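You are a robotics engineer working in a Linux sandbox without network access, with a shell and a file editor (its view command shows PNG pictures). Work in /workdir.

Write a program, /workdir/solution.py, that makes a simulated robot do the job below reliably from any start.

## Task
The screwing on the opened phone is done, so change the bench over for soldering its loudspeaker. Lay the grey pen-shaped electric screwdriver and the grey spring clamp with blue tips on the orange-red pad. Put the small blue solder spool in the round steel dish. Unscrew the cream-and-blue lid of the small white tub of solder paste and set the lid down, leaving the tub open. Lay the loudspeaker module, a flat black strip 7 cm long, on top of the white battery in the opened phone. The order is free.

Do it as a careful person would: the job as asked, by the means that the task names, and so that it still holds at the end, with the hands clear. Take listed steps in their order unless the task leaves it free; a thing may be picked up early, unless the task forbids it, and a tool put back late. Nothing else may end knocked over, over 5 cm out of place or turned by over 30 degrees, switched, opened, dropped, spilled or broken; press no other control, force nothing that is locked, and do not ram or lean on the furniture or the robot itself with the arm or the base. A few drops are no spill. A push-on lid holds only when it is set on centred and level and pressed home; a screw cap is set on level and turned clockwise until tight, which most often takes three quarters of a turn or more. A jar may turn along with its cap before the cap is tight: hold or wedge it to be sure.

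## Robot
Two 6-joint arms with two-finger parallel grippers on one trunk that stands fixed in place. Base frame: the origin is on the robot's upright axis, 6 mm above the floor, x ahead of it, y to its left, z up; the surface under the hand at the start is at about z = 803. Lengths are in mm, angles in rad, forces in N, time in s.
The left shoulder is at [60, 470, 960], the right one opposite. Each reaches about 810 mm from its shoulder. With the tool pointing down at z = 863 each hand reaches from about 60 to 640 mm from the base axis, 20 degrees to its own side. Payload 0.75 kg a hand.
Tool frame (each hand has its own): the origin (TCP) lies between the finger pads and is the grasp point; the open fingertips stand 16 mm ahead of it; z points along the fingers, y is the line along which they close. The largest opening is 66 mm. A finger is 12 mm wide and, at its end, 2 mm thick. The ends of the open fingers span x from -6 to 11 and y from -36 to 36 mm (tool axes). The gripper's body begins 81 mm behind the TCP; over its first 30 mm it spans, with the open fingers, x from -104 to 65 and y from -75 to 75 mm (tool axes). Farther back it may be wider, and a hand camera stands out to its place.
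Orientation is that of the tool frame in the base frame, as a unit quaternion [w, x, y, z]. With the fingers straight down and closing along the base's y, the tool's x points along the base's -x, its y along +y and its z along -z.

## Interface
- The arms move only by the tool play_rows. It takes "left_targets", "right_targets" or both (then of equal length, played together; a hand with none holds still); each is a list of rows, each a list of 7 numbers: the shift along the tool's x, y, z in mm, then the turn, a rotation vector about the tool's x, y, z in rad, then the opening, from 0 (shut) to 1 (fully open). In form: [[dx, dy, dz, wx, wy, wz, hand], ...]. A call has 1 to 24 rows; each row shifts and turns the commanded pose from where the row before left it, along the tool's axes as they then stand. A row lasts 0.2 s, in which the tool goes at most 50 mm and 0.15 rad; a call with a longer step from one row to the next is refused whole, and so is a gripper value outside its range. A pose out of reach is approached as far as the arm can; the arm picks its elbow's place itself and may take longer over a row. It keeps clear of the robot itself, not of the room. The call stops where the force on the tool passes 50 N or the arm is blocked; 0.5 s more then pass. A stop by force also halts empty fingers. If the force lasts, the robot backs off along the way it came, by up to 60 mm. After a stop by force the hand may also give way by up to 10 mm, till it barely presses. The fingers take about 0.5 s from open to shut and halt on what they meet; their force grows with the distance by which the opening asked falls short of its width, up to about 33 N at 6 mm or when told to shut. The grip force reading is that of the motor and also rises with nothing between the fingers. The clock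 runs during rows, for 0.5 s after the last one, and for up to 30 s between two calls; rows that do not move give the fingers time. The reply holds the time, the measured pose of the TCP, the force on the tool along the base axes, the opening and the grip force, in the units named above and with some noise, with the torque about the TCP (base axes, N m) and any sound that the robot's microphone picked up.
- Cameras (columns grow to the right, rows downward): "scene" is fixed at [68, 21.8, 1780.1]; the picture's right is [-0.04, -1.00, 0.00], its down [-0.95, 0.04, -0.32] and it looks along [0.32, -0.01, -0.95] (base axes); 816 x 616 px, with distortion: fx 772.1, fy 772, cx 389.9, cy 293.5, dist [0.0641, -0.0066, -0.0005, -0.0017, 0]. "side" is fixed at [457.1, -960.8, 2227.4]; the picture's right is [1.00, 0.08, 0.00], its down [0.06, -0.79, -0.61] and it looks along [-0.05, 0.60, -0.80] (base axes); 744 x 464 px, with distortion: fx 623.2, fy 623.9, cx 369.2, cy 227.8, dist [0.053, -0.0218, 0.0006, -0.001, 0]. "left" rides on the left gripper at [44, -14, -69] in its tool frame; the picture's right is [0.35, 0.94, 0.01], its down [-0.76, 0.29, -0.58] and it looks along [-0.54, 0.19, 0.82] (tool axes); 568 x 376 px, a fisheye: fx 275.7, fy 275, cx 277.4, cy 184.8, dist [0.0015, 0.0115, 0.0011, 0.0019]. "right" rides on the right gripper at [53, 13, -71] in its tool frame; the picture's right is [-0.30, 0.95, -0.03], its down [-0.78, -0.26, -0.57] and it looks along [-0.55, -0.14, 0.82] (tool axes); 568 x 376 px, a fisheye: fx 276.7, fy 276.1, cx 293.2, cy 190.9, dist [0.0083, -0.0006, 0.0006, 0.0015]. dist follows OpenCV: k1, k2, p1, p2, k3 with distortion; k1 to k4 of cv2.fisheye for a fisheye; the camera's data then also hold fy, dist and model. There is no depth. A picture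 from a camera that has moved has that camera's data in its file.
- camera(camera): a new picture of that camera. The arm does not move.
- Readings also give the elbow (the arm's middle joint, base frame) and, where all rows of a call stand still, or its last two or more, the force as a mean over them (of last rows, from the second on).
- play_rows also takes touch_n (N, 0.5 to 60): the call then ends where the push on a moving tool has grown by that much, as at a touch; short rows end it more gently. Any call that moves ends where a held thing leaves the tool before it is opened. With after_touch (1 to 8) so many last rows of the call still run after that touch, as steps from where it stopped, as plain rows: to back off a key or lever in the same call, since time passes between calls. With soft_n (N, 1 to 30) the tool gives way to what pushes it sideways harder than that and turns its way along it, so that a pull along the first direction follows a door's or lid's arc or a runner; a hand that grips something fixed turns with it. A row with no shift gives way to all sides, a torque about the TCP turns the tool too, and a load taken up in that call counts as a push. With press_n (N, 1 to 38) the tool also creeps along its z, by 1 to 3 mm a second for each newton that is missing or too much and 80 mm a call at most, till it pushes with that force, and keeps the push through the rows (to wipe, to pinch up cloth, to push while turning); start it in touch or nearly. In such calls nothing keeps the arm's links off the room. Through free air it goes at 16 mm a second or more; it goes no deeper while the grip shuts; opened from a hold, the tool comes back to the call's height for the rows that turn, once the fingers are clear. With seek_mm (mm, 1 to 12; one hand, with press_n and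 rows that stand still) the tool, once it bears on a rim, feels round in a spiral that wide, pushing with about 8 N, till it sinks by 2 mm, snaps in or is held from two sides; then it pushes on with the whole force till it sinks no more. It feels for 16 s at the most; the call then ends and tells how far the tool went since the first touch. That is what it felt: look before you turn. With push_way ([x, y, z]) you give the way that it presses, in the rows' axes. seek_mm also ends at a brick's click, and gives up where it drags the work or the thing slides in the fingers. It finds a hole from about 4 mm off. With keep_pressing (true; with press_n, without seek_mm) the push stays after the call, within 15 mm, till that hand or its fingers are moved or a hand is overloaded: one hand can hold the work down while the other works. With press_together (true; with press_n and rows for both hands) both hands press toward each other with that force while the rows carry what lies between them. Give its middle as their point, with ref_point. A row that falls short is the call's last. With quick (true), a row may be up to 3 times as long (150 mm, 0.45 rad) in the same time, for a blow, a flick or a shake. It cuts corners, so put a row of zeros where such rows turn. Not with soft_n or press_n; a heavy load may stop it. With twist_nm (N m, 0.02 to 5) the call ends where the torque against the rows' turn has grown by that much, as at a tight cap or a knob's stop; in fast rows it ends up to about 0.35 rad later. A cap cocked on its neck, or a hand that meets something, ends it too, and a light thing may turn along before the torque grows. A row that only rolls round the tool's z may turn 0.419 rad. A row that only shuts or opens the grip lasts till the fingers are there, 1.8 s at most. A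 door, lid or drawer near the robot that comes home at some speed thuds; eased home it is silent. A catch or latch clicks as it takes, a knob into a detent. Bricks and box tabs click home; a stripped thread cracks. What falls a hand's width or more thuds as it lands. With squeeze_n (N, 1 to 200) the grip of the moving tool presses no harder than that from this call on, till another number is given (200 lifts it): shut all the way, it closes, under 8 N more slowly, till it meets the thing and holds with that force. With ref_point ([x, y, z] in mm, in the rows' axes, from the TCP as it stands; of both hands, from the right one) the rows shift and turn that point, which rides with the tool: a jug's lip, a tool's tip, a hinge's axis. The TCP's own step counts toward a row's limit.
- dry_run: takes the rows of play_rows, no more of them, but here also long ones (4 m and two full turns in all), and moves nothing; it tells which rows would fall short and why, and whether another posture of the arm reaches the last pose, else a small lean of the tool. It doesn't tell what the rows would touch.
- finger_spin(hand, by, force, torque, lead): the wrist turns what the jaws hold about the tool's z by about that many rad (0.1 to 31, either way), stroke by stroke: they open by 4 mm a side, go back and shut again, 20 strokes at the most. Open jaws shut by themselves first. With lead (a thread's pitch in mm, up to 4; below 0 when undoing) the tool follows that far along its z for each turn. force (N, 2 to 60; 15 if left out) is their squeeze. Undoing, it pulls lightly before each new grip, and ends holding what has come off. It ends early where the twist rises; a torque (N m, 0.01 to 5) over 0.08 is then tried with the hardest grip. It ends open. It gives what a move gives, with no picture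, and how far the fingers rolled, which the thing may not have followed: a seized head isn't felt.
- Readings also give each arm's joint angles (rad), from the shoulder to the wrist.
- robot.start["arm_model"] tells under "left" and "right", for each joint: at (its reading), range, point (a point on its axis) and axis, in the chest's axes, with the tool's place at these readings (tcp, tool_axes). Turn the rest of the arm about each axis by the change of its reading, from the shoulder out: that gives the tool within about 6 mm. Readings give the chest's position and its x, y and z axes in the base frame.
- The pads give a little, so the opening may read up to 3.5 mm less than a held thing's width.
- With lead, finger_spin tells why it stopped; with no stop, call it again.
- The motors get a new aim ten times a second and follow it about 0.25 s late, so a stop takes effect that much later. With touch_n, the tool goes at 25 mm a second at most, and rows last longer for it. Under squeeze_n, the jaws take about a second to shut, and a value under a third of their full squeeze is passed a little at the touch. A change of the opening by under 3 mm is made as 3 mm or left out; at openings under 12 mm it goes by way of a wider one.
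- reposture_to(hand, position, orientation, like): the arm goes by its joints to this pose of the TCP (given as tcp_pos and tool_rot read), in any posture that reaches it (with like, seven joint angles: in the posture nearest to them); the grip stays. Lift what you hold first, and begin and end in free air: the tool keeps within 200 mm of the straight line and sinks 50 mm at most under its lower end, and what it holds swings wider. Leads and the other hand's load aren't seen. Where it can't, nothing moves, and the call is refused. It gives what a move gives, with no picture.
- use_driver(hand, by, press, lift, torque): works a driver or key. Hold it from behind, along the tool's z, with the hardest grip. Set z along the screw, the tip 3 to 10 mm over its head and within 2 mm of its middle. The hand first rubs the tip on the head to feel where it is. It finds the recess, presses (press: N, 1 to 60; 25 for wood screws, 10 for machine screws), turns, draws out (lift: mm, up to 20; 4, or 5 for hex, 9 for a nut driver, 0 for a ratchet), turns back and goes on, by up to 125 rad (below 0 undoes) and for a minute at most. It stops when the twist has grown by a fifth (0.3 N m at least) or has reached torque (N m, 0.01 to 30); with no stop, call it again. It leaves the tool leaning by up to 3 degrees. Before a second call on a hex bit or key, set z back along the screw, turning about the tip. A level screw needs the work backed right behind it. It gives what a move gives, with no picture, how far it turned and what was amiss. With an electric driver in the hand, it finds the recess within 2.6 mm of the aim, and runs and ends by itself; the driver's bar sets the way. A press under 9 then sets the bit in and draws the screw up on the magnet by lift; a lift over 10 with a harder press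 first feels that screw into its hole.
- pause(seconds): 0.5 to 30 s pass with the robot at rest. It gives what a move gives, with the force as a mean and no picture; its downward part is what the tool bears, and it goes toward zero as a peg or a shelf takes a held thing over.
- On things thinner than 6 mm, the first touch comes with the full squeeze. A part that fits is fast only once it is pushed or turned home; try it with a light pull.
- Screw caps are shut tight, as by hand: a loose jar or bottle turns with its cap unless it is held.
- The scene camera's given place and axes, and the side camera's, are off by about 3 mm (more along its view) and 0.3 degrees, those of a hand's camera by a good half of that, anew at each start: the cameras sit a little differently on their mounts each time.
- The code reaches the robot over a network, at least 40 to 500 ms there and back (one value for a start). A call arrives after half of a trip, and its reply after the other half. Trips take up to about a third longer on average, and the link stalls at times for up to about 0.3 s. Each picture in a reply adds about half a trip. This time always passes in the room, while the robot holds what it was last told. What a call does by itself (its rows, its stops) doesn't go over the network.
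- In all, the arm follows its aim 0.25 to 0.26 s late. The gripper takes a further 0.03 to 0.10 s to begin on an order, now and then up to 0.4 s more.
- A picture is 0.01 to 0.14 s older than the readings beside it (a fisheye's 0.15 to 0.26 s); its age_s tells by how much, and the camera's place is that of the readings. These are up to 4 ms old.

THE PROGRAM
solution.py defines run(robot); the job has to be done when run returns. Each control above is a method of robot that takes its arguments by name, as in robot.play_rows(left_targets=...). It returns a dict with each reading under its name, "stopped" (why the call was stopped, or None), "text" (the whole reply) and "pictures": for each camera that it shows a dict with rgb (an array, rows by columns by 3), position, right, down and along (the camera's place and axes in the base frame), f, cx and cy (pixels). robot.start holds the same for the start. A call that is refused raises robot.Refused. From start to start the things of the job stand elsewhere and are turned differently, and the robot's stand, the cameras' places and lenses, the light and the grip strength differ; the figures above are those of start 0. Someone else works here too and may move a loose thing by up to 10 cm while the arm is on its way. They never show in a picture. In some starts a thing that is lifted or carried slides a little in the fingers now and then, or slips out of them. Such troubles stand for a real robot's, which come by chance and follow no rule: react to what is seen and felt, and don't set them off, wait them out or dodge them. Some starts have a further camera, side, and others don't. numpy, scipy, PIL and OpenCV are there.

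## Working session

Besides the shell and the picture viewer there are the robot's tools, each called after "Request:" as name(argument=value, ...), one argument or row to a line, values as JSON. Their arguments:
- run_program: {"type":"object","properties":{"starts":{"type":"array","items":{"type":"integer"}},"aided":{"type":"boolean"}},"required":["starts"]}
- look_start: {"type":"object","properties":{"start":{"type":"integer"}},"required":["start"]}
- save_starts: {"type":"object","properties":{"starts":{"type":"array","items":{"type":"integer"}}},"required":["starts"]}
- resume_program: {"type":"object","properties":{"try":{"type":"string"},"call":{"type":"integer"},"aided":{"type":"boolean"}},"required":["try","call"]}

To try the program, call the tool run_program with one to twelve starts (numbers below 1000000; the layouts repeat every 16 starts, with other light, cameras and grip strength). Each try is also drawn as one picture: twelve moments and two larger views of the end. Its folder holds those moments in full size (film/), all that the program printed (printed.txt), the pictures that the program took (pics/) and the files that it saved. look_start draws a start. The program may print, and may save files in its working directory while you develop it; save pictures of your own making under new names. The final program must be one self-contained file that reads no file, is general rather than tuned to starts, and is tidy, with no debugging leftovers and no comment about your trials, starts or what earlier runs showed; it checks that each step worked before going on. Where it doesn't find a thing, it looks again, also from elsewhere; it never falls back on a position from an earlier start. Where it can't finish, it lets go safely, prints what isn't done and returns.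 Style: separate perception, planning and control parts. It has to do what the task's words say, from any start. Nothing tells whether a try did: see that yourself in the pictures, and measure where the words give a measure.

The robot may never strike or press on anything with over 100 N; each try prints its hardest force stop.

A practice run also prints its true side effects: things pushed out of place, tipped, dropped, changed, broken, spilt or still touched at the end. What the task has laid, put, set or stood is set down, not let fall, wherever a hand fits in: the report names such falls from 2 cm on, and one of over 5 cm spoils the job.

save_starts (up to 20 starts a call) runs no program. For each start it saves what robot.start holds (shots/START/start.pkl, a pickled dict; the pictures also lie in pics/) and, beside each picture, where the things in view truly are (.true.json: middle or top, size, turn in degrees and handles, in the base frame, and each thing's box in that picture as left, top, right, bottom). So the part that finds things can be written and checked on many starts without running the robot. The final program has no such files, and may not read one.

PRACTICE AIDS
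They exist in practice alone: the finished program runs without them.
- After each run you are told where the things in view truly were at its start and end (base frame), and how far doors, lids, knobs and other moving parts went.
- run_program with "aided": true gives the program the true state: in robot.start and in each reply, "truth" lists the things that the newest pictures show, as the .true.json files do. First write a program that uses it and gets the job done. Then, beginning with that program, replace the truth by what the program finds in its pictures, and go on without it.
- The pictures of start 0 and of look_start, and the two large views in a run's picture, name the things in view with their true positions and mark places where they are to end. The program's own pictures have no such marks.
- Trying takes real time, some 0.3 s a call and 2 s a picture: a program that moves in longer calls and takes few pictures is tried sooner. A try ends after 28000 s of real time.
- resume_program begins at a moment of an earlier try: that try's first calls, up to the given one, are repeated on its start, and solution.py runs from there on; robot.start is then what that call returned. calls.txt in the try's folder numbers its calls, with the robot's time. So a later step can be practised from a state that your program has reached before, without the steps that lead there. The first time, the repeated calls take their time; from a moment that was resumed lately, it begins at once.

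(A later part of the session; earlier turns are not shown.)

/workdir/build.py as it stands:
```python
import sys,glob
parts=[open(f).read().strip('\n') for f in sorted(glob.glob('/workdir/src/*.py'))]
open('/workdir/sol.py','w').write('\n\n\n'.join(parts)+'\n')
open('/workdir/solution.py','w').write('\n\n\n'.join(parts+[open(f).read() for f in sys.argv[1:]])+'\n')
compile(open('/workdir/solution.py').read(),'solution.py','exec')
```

```bash
cd /workdir && ls && ls runs 2>/dev/null | tail -30
```

```text
build.py
cam.py
dev.py
dev_a.py
dev_rec.py
dev_snap.py
dev_survey.py
dev_trace.py
ed.py
ends.py
exp1.py
exp2.py
exp3.py
exp4.py
exp5.py
exp_head.py
hands.py
kin.py
lg.py
mk.sh
mock.py
pics
replay.py
rp.py
runs
shots
slips.py
sol.py
solution.py
sp.sh
src
src_018
src_021
src_025
src_029
src_033
src_034
src_037
src_039
src_045
start0
t1.py
t10.py
t11.py
t12.py
t13.py
t14.py
t15.py
t16.py
t17.py
t18.py
t19.py
t2.py
t20.py
t21.py
t22.py
t23.py
t24.py
t25.py
t26.py
t27.py
t28.py
t29.py
t3.py
t30.py
t31.py
t32.py
t33.py
t34.py
t35.py
t36.py
t37.py
t38.py
t39.py
t4.py
t40.py
t41.py
t42.py
t43.py
t44.py
t45.py
t46.py
t47.py
t48.py
t49.py
t5.py
t50.py
t51.py
t52.py
t53.py
t54.py
t55.py
t56.py
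t57.py
t58.py
t59.py
t6.py
t60.py
t61.py
t62.py
t63.py
t64.py
t65.py
t66.py
t67.py
t68.py
t69.py
t7.py
t70.py
t71.py
t8.py
t9.py
v
045_start126
045_start127
045_start128
045_start129
045_start130
045_start131
045_start132
045_start133
045_start134
045_start135
046_start136
046_start137
046_start138
046_start139
046_start140
046_start141
046_start142
046_start143
046_start144
046_start145
046_start146
046_start147
047_start126
047_start127
047_start138
047_start32
047_start35
047_start41
047_start50
047_start57
```

```bash
cd /workdir && wc -l src/*.py && cat src/i_job.py
```

```text
   155 src/a_geometry.py
   116 src/b_views.py
   300 src/c_calibration.py
   282 src/d_things.py
   225 src/dd_bench.py
   155 src/e_space.py
   409 src/f_plans.py
   167 src/g_control.py
   296 src/h_station.py
   262 src/i_job.py
  2367 total
# =============================================================================
# The job
# =============================================================================

THREAD_LEAD = 0.4  # mm for each rad
LID_CLEAR = 14.0  # so far along the tub's axis a lid or the fingers are clear of its rim
PULL = 8.0  # so far the hand tries to lift the lid after a stroke
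LID_SPARE, BODY_SPARE = 12.0, 17.0  # by so much wider the fingers open
MOST_TURNS = 3
ROUNDS, ATTEMPTS = 2, 3


class TubOpener:
    """Opens the tub in the air, because on the bench there is no room for a second hand to hold it."""

    def __init__(self, station):
        self.station, (self.left, self.right) = station, station.arms.values()
        station.look_from_above()
        self.plan = station.approach(TUB, partial(tub_goals, station.homes.get(TUB)), ["left"])
        bodies = [self.left.body, self.right.body]
        self.handover = plan_handover(station.bench, bodies, self.plan.thing)
        self.lid_plan = plan_lid(station.bench, bodies, self.plan, self.handover)
        self.body_width = self.plan.thing.scale * GRIPS[OPEN_TUB].width
        self.holder_pose = self.standby = None  # the right hand's, as it shut and before it came down

    @property
    def held(self):
        """The handover as it stands now that the right hand has the tub."""
        return self.handover.moved(self.holder_pose, self.right.pose)

    def run(self):
        station = self.station
        self.plan = station.take(self.plan)
        station.carry(self.plan, self.handover.lid_pose())
        self.handover = self.handover.moved(self.handover.lid_pose(), self.left.pose)
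        try:
            self.hand_over()
            self.unscrew()
            self.set_lid_down()
        finally:
            self.hand_back()
        self.set_tub_down()

    def reach_for_body(self):
        """Bring the right fingers round the tub's body. Gives the pose that the left hand should have against them."""
        station = self.station
        self.standby = nearest_free(station.space("right"), self.handover.body_pose(70), 90)
        if self.standby is None:
            raise NoWay("the right hand has no way to the tub")
        self.right.open_to(self.body_width + BODY_SPARE)
        station.travel("right", self.standby)
        station.travel("right", self.handover.body_pose(35), 2, [TUB], 2)
        station.check_hold(self.plan)
        self.handover = self.handover.moved(self.handover.lid_pose(), self.left.pose)
        view = station.view_from("right")
        station.bench.calibration.enter(view)
        offset = tub_offset(view, self.handover.frame, self.handover.scale)
        seen = replace(self.handover, frame=self.handover.frame @ shift(offset))
        gripped_deeper = self.plan.thing.at(GRIPS[TUB].height * UP)[Z] - tips_of(self.plan.grasp)[Z]
        self.handover.frame = self.handover.frame @ shift(min(gripped_deeper, offset[Z] + 1) * UP)
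        self.right.move([seen.body_pose(22), seen.body_pose()], 5, 3, may_touch=True)
        return np.linalg.inv(seen.body_pose()) @ self.left.pose

    def hand_over(self):
        """Take the tub in the right hand, so low that the left fingers have room to turn above it."""
        against = self.reach_for_body()
        before = self.left.pose
        for allowed in (1.5, 2, 3):
            self.station.link.pause(1.0)
            self.left.move([self.right.pose @ against], 3, 1.3, may_touch=True)
            self.right.grip(self.body_width, 200, "tub")
            if abs(step_between(self.right.pose @ against, self.left.pose)[Z]) < allowed:
                self.handover, self.holder_pose = self.handover.moved(before, self.left.pose), self.right.pose
                return
            self.right.open_to(self.body_width + BODY_SPARE)
        raise Trouble("the hands do not line up on the tub")

    def grip_top(self, kind, yaw, rise):
        """Shut the left fingers on the held tub from above; again and deeper, if they come to be too high."""
        for deeper in (0, 0.7, 1.5, 3):
            self.left.move([self.held.lid_pose(yaw, rise - deeper)], 3, 2, may_touch=True)
            with suppress(Trouble):
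                self.left.grip(self.plan.width, GRIPS[kind].force, kind.name)
                if step_between(self.left.pose, self.held.lid_pose(yaw, rise))[Z] < 2.3:
                    return
            self.left.open_to(self.plan.width + LID_SPARE)
        raise Trouble(f"the left fingers get no hold of the {kind.name}")

    def unscrew(self):
        """Turn the lid stroke by stroke, and try it with a light pull after each, until it comes off."""
        first, last = self.handover.stroke
        yaws, yaw = np.linspace(first, last, int((last - first) / 0.1) + 2), HOLDING_YAW
        lid_width = self.left.width
        for turned in np.arange(0, MOST_TURNS * 2 * np.pi, last - first):
            rises = THREAD_LEAD * (min(turned, np.pi) + yaws - first) - 0.5
            self.left.let_go(LID_SPARE)
            self.left.move([self.held.lid_pose(each, LID_CLEAR) for each in (yaw, first)], 3, 2)
            self.grip_top(TUB, first, rises[0])
            if self.left.width < lid_width - 2:
                raise Trouble("the left fingers have not shut on the lid")
            turning = self.held.moved(self.held.lid_pose(first, rises[0]), shift(self.left.trim) @ self.left.pose)
            self.left.follow(joints_for("left", turning.lid_pose(yaws, rises)[1:]))
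            seated, yaw = self.lid_height(), last
            self.left.go([turning.lid_pose(last, rises[-1] + PULL + min(turned, 6))], 2)
            if not (self.right.holds(self.body_width) and self.left.holds(self.plan.width)):
                raise Trouble("the tub slipped while its lid was turned")
            if self.lid_height() > seated + 0.4 * PULL:
                return
        raise Trouble("the lid does not come off")

    def lid_height(self):
        return (np.linalg.inv(self.held.frame) @ self.left.pose)[Z, 3]

    def set_lid_down(self):
        station, tub = self.station, self.plan.thing
        deeper = shift(tub.scale * (GRIPS[TUB].height - GRIPS[OPEN_TUB].height) * UP)
        self.plan = replace(self.plan.as_gripped(self.plan.grasp @ deeper), thing=replace(tub, kind=OPEN_TUB))
        del station.bench.things[TUB]
        station.note_hold(self.lid_plan)
        try:
            self.left.move([self.held.lid_pose(self.handover.stroke[1], LID_CLEAR)], 3, 3)
            station.carry(self.lid_plan, self.lid_plan.over)
            station.set_down(self.lid_plan)
        except Trouble as trouble:
            print(f"Trying to set the lid down: {trouble}.")
            station.free("left")
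        if not station.recognise(LID, station.look("left")):
            del station.bench.things[LID]

    def hand_back(self):
        """Take the tub in the left hand again, open or not, and draw the right hand away."""
        station, kind = self.station, self.plan.thing.kind
        if kind is OPEN_TUB:
            station.free("left")
        if self.holder_pose is not None and self.right.holds(self.body_width) and not self.left.holds(self.plan.width):
            if kind is TUB:
                self.left.go([self.left.pose @ shift(-LID_CLEAR * UP)], 3)
            self.left.open_to(self.plan.width + LID_SPARE)
            try:
                station.travel("left", self.held.lid_pose(rise=LID_CLEAR), 2, [TUB], 2)
                self.grip_top(kind, HOLDING_YAW, self.handover.scale * (GRIPS[kind].height - GRIPS[TUB].height))
            except Trouble:
                self.right.go([shift(-LEAST_LIFT * UP) @ self.right.pose], 3)  # so that the tub does not fall
                raise
        station.note_hold(self.plan)
        if self.standby is not None:
            self.right.open_to(self.body_width + BODY_SPARE)
            if norm(place_of(self.right.pose) - place_of(self.handover.body_pose())) < 25:
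                self.right.move([self.right.pose @ shift(-35 * UP)], 6, 4)
            station.travel("right", self.standby, 2, [TUB])
            station.travel("right", rest_pose("right"), within=30)

    def set_tub_down(self):
        station, plan = self.station, self.plan
        if LID not in station.placed:  # the lid has slipped, perhaps to where the tub was to stand
            goals = tub_goals(station.homes[TUB], station.bench, plan.thing)
            over, release, _ = plan_release(station.bench, self.left.body, plan.thing, plan.grip, plan.grasp, *goals)
            plan = replace(plan, over=over, release=release)
        station.carry(plan, plan.over)
        station.set_down(plan)
        station.confirm(OPEN_TUB, "left")


def open_tub(station):
    """Unscrew the lid if it is still on, and tidy up if the tub or the lid has slipped."""
    bench = station.bench
    if TUB in station.homes and TUB in bench.things:  # the lid may have come off in a mishap
        if bench.locate(OPEN_TUB, [station.look_from_above()], around(bench.things[TUB].place, FARTHEST_STRAY), CLEAR):
            del bench.things[TUB]
    if not {LID, OPEN_TUB} & {*bench.things, *station.placed}:
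        TubOpener(station).run()
    if OPEN_TUB not in station.placed:
        station.transfer(OPEN_TUB, partial(tub_goals, station.homes[TUB]))
    for kind in (OPEN_TUB, LID):
        if kind not in bench.things:
            station.search(kind)
    if not is_tub_open(station):
        station.transfer(LID, lid_goals)


def is_tub_open(station):
    bench = station.bench
    return (OPEN_TUB in station.placed and {OPEN_TUB, LID} <= {*bench.things}
            and (LID in station.placed or is_out_of_the_way(bench, bench.things[LID])))


def stand_spool_up(station, spool):
    """Right a fallen spool in the dish. Without room for that, lay it there so that the next attempt has room."""
    view = next(station.views_from("left", flange_poses(spool)), None)
    top = top_of(view, spool) if view else spool.pose[:3, X]
    if view:
        with suppress(NoRoom):
            return station.transfer(SPOOL, partial(righting_goals, top), RIGHTING_GRIPS)
    station.transfer(SPOOL, partial(rightable_goals, top))


def put_spool(station):
    """Stand the spool in the dish, unless it has slipped into it and stands there already."""
    fallen = station.search(SPOOL) if SPOOL in station.homes else None
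    if fallen and fallen.kind is SPOOL_ON_SIDE:
        stand_spool_up(station, fallen)
    elif fallen and is_in_dish(station.bench, fallen):
        station.placed.add(SPOOL)
    else:
        station.transfer(SPOOL, dish_goals)


@dataclass
class Step:
    words: str
    do: callable
    is_done: callable


def is_in_place(kind, is_there, station):
    things = station.bench.things
    return (kind in station.placed and {kind, GRIPS[kind].support or PAD} <= {*things}
            and is_there(station.bench, things[kind]))


def laying(words, kind, goals_for, is_there):
    """The step that brings a thing to its place. If it slips into it, it is laid anew."""
    return Step(words, lambda station: station.transfer(kind, goals_for), partial(is_in_place, kind, is_there))


STEPS = (Step("put the solder spool in the dish", put_spool, partial(is_in_place, SPOOL, stands_in_dish)),
         laying("lay the screwdriver on the pad", DRIVER, pad_goals, is_on_pad),
         laying("lay the clamp on the pad", CLAMP, pad_goals, is_on_pad),
         Step("open the tub and set its lid down", open_tub, is_tub_open),
         laying("lay the loudspeaker on the battery", SPEAKER, battery_goals, is_on_battery))


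def work_through(station, step):
    for _ in range(ATTEMPTS):
        if step.is_done(station):
            return
        try:
            step.do(station)
        except Trouble as trouble:
            print(f"Trying to {step.words}: {trouble}.")
            station.free_both()
            if isinstance(trouble, NotFound):
                return


def run(robot):
    station = None
    try:
        station = Station(robot)
        station.survey()
        for _ in range(ROUNDS):
            for step in STEPS:
                work_through(station, step)
            station.review()
            if all(step.is_done(station) for step in STEPS):
                break
    except Exception as error:  # whatever it is, the hands have to let go
        print(f"Cannot go on: {error!r}.")
        if station:
            station.free_both()
    undone = [step.words for step in STEPS if not (station and step.is_done(station))]
    print(f"Not done: {'; '.join(undone)}." if undone else "The bench is changed over.")
```

```bash
cd /workdir && export OMP_NUM_THREADS=1 OPENBLAS_NUM_THREADS=1 && python3 build.py && cat ends.py && ls runs/046_start141 && cat runs/046_start141/printed.txt && python3 ends.py 046
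```

```text
import sys,glob,json,cv2,numpy as np,cam,sol
ims=[]
for d in sorted(glob.glob(f'runs/{sys.argv[1]}_start*')):
    f=sorted(glob.glob(d+'/pics/*_scene.png'))[-1]
    p=json.load(open(d+'/pics/000_scene.json'));p['rgb']=cv2.imread(f)[...,::-1].copy()
    v=sol.View.of('scene',p)
    g=sol.level_grid(np.array([220,-260]),np.array([660,460]),775,1.3)[::-1,::-1]
    px=v.project(g).astype(np.float32)
    c=cv2.remap(p['rgb'],px[...,0].copy(),px[...,1].copy(),cv2.INTER_CUBIC)
    cv2.putText(c,d.split('start')[1],(5,20),0,.7,(255,255,0),2);ims.append(c)
cam.save('p.jpg',cam.grid(ims,3))
calls.txt
film
film.png
pics
printed.txt
solution.py
The bench is changed over.
```

```bash
cd /workdir && cat src/h_station.py
```

```text
# =============================================================================
# Control: both arms at the bench, looking, taking and setting down
# =============================================================================

OTHER = {"left": "right", "right": "left"}
FARTHEST_STRAY = 130.0  # of a thing that has slipped or been moved
LOOSE_THINGS = (PHONE, DISH, SPOOL, TUB, DRIVER, CLAMP, SPEAKER)


class Station:
    """The two arms and what they know of the bench."""

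    def __init__(self, robot):
        self.link, calibration = Link(robot), Calibration()
        self.arms = {hand: Arm(self.link, hand, calibration) for hand in HANDS}
        first_views = [arm.view_of(robot.start["pictures"][hand]) for hand, arm in self.arms.items()]
        for hand, arm in self.arms.items():
            arm.go([rest_pose(hand)], 35)
        self.carried = {}  # by hand, the transfer that it is in the middle of
        self.placed = set()  # the kinds that were last set down by hand
        self.within_grasp = {}  # by kind, the thing as it lay when a hand last had room to grip it
        self.homes = {}  # by kind, the thing as it lay before a hand first took it
        self.faint = set()  # the kinds that show poorly in a hand's view, as under glare
        self.bench = Bench(calibration, self.scene_view, first_views)

    # Getting about

    def space(self, hand, floor=CLUTTER_HEIGHT, without=()):
        return Space(self.arms[hand].body, obstacles(self.bench, without, floor), self.arms[OTHER[hand]].balls)

    def travel(self, hand, goal, floor=CLUTTER_HEIGHT, without=(), within=8.0):
        arm = self.arms[hand]
        stride = 25 if floor == CLUTTER_HEIGHT else 8
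        arm.move(find_route(self.space(hand, floor, without), arm.pose, goal), stride, within)

    def withdraw(self, hand):
        """Draw an empty hand up from among the things, and open it wide."""
        arm = self.arms[hand]
        rise = hover_rise(self.bench, arm.pose)
        if rise > MARGIN:
            arm.move(way_out(self.space(hand, None, self.bench.things), arm.pose, rise), 10, 5)
        if arm.width < FULL_OPENING - 1:
            arm.open_to(FULL_OPENING)

    def rest(self, hand):
        if norm(place_of(self.arms[hand].pose) - place_of(rest_pose(hand))) > 40:
            self.withdraw(hand)
            self.travel(hand, rest_pose(hand), within=30)

    # Looking

    def scene_view(self):
        view = View.of("scene", self.link.picture("scene"))
        for arm in self.arms.values():
            view.hide_balls(*arm.balls)
        return view

    def look_from_above(self):
        for hand in HANDS:
            if self.arms[hand].load is None:
                self.rest(hand)
        return self.bench.add(self.scene_view())

    def view_from(self, hand):
        arm = self.arms[hand]
        self.link.pause(0.5)
        view = arm.view_of(self.link.picture(hand))
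        if arm.load is not None:
            view.hide(apply(np.linalg.inv(self.bench.calibration.mounts[hand]), arm.load[:, :3]))
        return view

    def look(self, hand):
        return self.bench.add(self.view_from(hand))

    def views_from(self, hand, poses):
        """Views from near each of those poses that the hand can get to."""
        self.withdraw(hand)
        for pose in poses:
            pose = nearest_free(self.space(hand), pose, room=2 * MARGIN)
            if pose is not None:
                try:
                    self.travel(hand, pose, within=10)
                except NoWay:
                    continue
                yield self.look(hand)

    def survey(self):
        """Look at the bench from all sides, which also calibrates the arms, and note where things are."""
        for hand in HANDS:
            self.rest(OTHER[hand])
            if len(list(self.views_from(hand, survey_poses(self.bench, hand)))) < 2:
                raise Trouble(f"the {hand} hand has no room to look at the bench")
        self.look_from_above()
        self.bench.first_views = self.bench.views
        for kind in LOOSE_THINGS:
            self.bench.locate(kind, self.bench.views, least=0.4)

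    def search(self, kind):
        """Look for a thing that is not where it was expected: from above, then with each free hand."""
        bench, last = self.bench, self.bench.last_known.get(kind)
        area = around(last.place, FARTHEST_STRAY) if last else BENCH_AREA
        bench.things.pop(kind, None)
        views = [self.look_from_above()]
        guess = bench.locate(kind, views, area, 0.35)
        if guess and guess.score > SURE:
            return guess
        places = [thing.place for thing in (guess, last) if thing]
        for hand in sorted(HANDS, key=lambda each: sum(norm(shoulder_of(each) - place) for place in places)):
            if self.arms[hand].load is None:
                near = (itertools.islice(self.views_from(hand, viewing_poses(bench, place)), 2) for place in places)
                for view in itertools.chain(*near, self.views_from(hand, survey_poses(bench, hand)[:3])):
                    views.append(view)
                    if bench.locate(kind, [view], area, SURE):
                        return bench.things[kind]
                self.rest(hand)
        bench.things.pop(kind, None)
        if not bench.locate(kind, views, least=0.4):
            raise NotFound(f"the {kind.name} was not found")
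        return bench.things[kind]

    def recognise(self, kind, view):
        """A thing as a new view shows it, where it was or within reach of there; or None."""
        place = self.bench.things[kind].place
        return (self.bench.locate(kind, [view], around(place, 14), 0.4)
                or self.bench.locate(kind, [view], around(place, FARTHEST_STRAY))
                or (self.bench.locate(kind, [view], around(place, 8), 0.15) if kind in self.faint else None))

    def find_again(self, kind):
        """Search for a thing that a hand's view did not show. If it is there after all, less is asked of such views."""
        expected, found = self.bench.things[kind], self.search(kind)
        if found.score > SURE and is_unmoved(expected, found):
            self.faint.add(kind)
        return found

    def confirm(self, kind, hand):
        """See where a thing has come to lie that a hand has just left."""
        return self.recognise(kind, self.look(hand)) or self.find_again(kind)

    # Taking and setting down

    def approach(self, kind, goals_for, hands=HANDS, grips=GRIPS):
        """Bring a hand over a thing, and plan its transfer by what the hand sees from there."""
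        bench = self.bench
        for _ in range(4):
            thing = bench.things.get(kind) or self.search(kind)
            bodies = [self.arms[hand].body for hand in hands]
            plan = plan_transfer(bench, bodies, thing, grips, *goals_for(bench, thing))
            self.rest(OTHER[plan.hand])
            self.withdraw(plan.hand)
            self.travel(plan.hand, plan.hover)
            seen = self.recognise(kind, self.look(plan.hand))
            if not seen:
                self.find_again(kind)
            elif is_unmoved(thing, seen):
                body = self.arms[plan.hand].body
                return plan_transfer(bench, [body], seen, grips, *goals_for(bench, seen), plan.grasp)
        raise Trouble(f"the {kind.name} is not where it seemed to be")

    def take(self, plan):
        """Grip a thing and lift it. Gives the plan as it fits the grip that was got."""
        arm, thing, grip = self.arms[plan.hand], plan.thing, plan.grip
        arm.open_to(plan.width + grip.spare)
        self.travel(plan.hand, plan.lifted, None, [thing.kind], 2)
        self.placed.discard(thing.kind.usual)
        self.within_grasp[thing.kind] = thing
        self.homes.setdefault(thing.kind, thing)
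        if grip.height > 0:
            arm.move([plan.grasp], 6, grip.within, may_touch=True)
        else:
            self.touch_down(plan)
        arm.grip(plan.width, grip.force, thing.kind.name)
        plan = self.note_hold(plan.as_gripped(arm.pose))
        arm.move([plan.lifted], 6, 4)
        self.check_hold(plan)
        return plan

    def touch_down(self, plan):
        """Lower the open fingers to the ground; again and narrower, if one comes to stand on something."""
        arm = self.arms[plan.hand]
        for spare in plan.grip.spare * np.array([0.5, 0, 0]):
            arm.go([plan.grasp], 6)
            if tips_of(arm.pose)[Z] < plan.thing.place[Z] + 3.5:
                arm.ease()
                return
            arm.move([plan.lifted], 6, 2)
            arm.open_to(plan.width + spare)
        raise NoRoom(f"the fingers do not get down beside the {plan.thing.kind.name}")

    def note_hold(self, plan):
        self.carried[plan.hand] = plan
        self.arms[plan.hand].load = load_balls(plan.thing, plan.grasp)
        return plan

    def check_hold(self, plan):
        if not self.arms[plan.hand].holds(plan.width):
            raise Trouble(f"the {plan.thing.kind.name} slipped out of the fingers")

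    def carry(self, plan, goal):
        """Bring what a hand holds to a pose; low and well over the bench if there is such a way, in case it slips."""
        arm = self.arms[plan.hand]
        space = self.space(plan.hand, plan.thing.scale * plan.grip.lift - MARGIN - 3, [plan.thing.kind])
        try:
            route = find_route(replace(space, bounds=carrying_bounds(self.bench, plan)), arm.pose, goal)
        except NoWay:
            route = find_route(space, arm.pose, goal)
        arm.move(route, 8, 2.5)
        self.check_hold(plan)

    def set_down(self, plan):
        """Lower a thing from over its goal, let go and draw back."""
        arm = self.arms[plan.hand]
        arm.go([shift(-2 * UP) @ plan.release], 5)
        self.check_hold(plan)
        self.let_go(plan.hand)
        self.placed.add(plan.thing.kind.usual)
        self.withdraw(plan.hand)

    def let_go(self, hand):
        plan = self.carried.pop(hand)
        self.bench.note(plan.thing_at(self.arms[hand].pose))
        self.arms[hand].let_go(plan.grip.spare)

    def check_support(self, plan):
        """Make sure from over the goal that what the thing is to rest on is still there."""
        expected = self.bench.things[plan.grip.support]
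        view = self.look(plan.hand)
        seen = self.recognise(expected.kind, view)
        if not (is_unmoved(expected, seen) if seen else seen_share(view, expected) < 0.7):
            self.free(plan.hand)
            self.find_again(expected.kind)
            raise Trouble(f"the {expected.kind.name} is not where it was")

    def drag_out(self, kind):
        """Press shut fingers on a flat thing, and slide it to where there is more room to grip it."""
        plan = self.approach(kind, partial(drag_goals, self.within_grasp.get(kind)), grips=TOUCHES)
        arm = self.arms[plan.hand]
        arm.open_to(0, squeeze_n=plan.grip.force)
        self.travel(plan.hand, plan.lifted, None, [kind], 2)
        arm.move([plan.grasp], 6, plan.grip.within, may_touch=True)
        arm.go([plan.release], 3)
        self.bench.note(plan.thing_at(plan.release))
        self.withdraw(plan.hand)
        self.confirm(kind, plan.hand)

    def transfer(self, kind, goals_for, later_grips=LATER_GRIPS):
        """Bring a thing to one of its goals, and see where it has come to lie."""
        support = GRIPS[kind].support
        if support and support not in self.bench.things:
            self.search(support)
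        try:
            plan = self.take(self.approach(kind, goals_for, grips=later_grips if kind in self.homes else GRIPS))
        except NoRoom:
            if kind not in TOUCHES:
                raise
            self.drag_out(kind)
            plan = self.take(self.approach(kind, goals_for))
        self.carry(plan, plan.over)
        if support:
            self.check_support(plan)
        self.set_down(plan)
        self.confirm(kind, plan.hand)

    def free(self, hand):
        """Put back what a hand still holds, or else lower it where it is, and draw the hand up."""
        arm, plan = self.arms[hand], self.carried.get(hand)
        if plan and arm.holds(plan.width):
            with suppress(Trouble):
                self.carry(plan, plan.lifted)
                self.set_down(replace(plan, release=plan.grasp))
        if plan and arm.holds(plan.width):
            place = plan.thing_at(arm.pose).place
            with suppress(Trouble):
                arm.go([shift((self.bench.ground(plan.thing.kind, place) - place[Z]) * UP) @ arm.pose], 4)
        if hand in self.carried:
            self.let_go(hand)
        elif arm.order == 0:
            arm.let_go(8)
        self.withdraw(hand)

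    def free_both(self):
        for hand in HANDS:
            for _ in range(2):
                with suppress(Trouble):
                    self.free(hand)
                    break

    def review(self):
        """With both hands clear, see whether things still lie where they were left."""
        view = self.look_from_above()
        for kind, thing in list(self.bench.things.items()):
            if kind not in (PAD, MICROSCOPE) and seen_share(view, thing) > 0.9:
                if self.bench.locate(kind, [view], around(thing.place, 14), 0.25):
                    self.bench.note(thing)
                else:
                    with suppress(Trouble):
                        self.search(kind)
```

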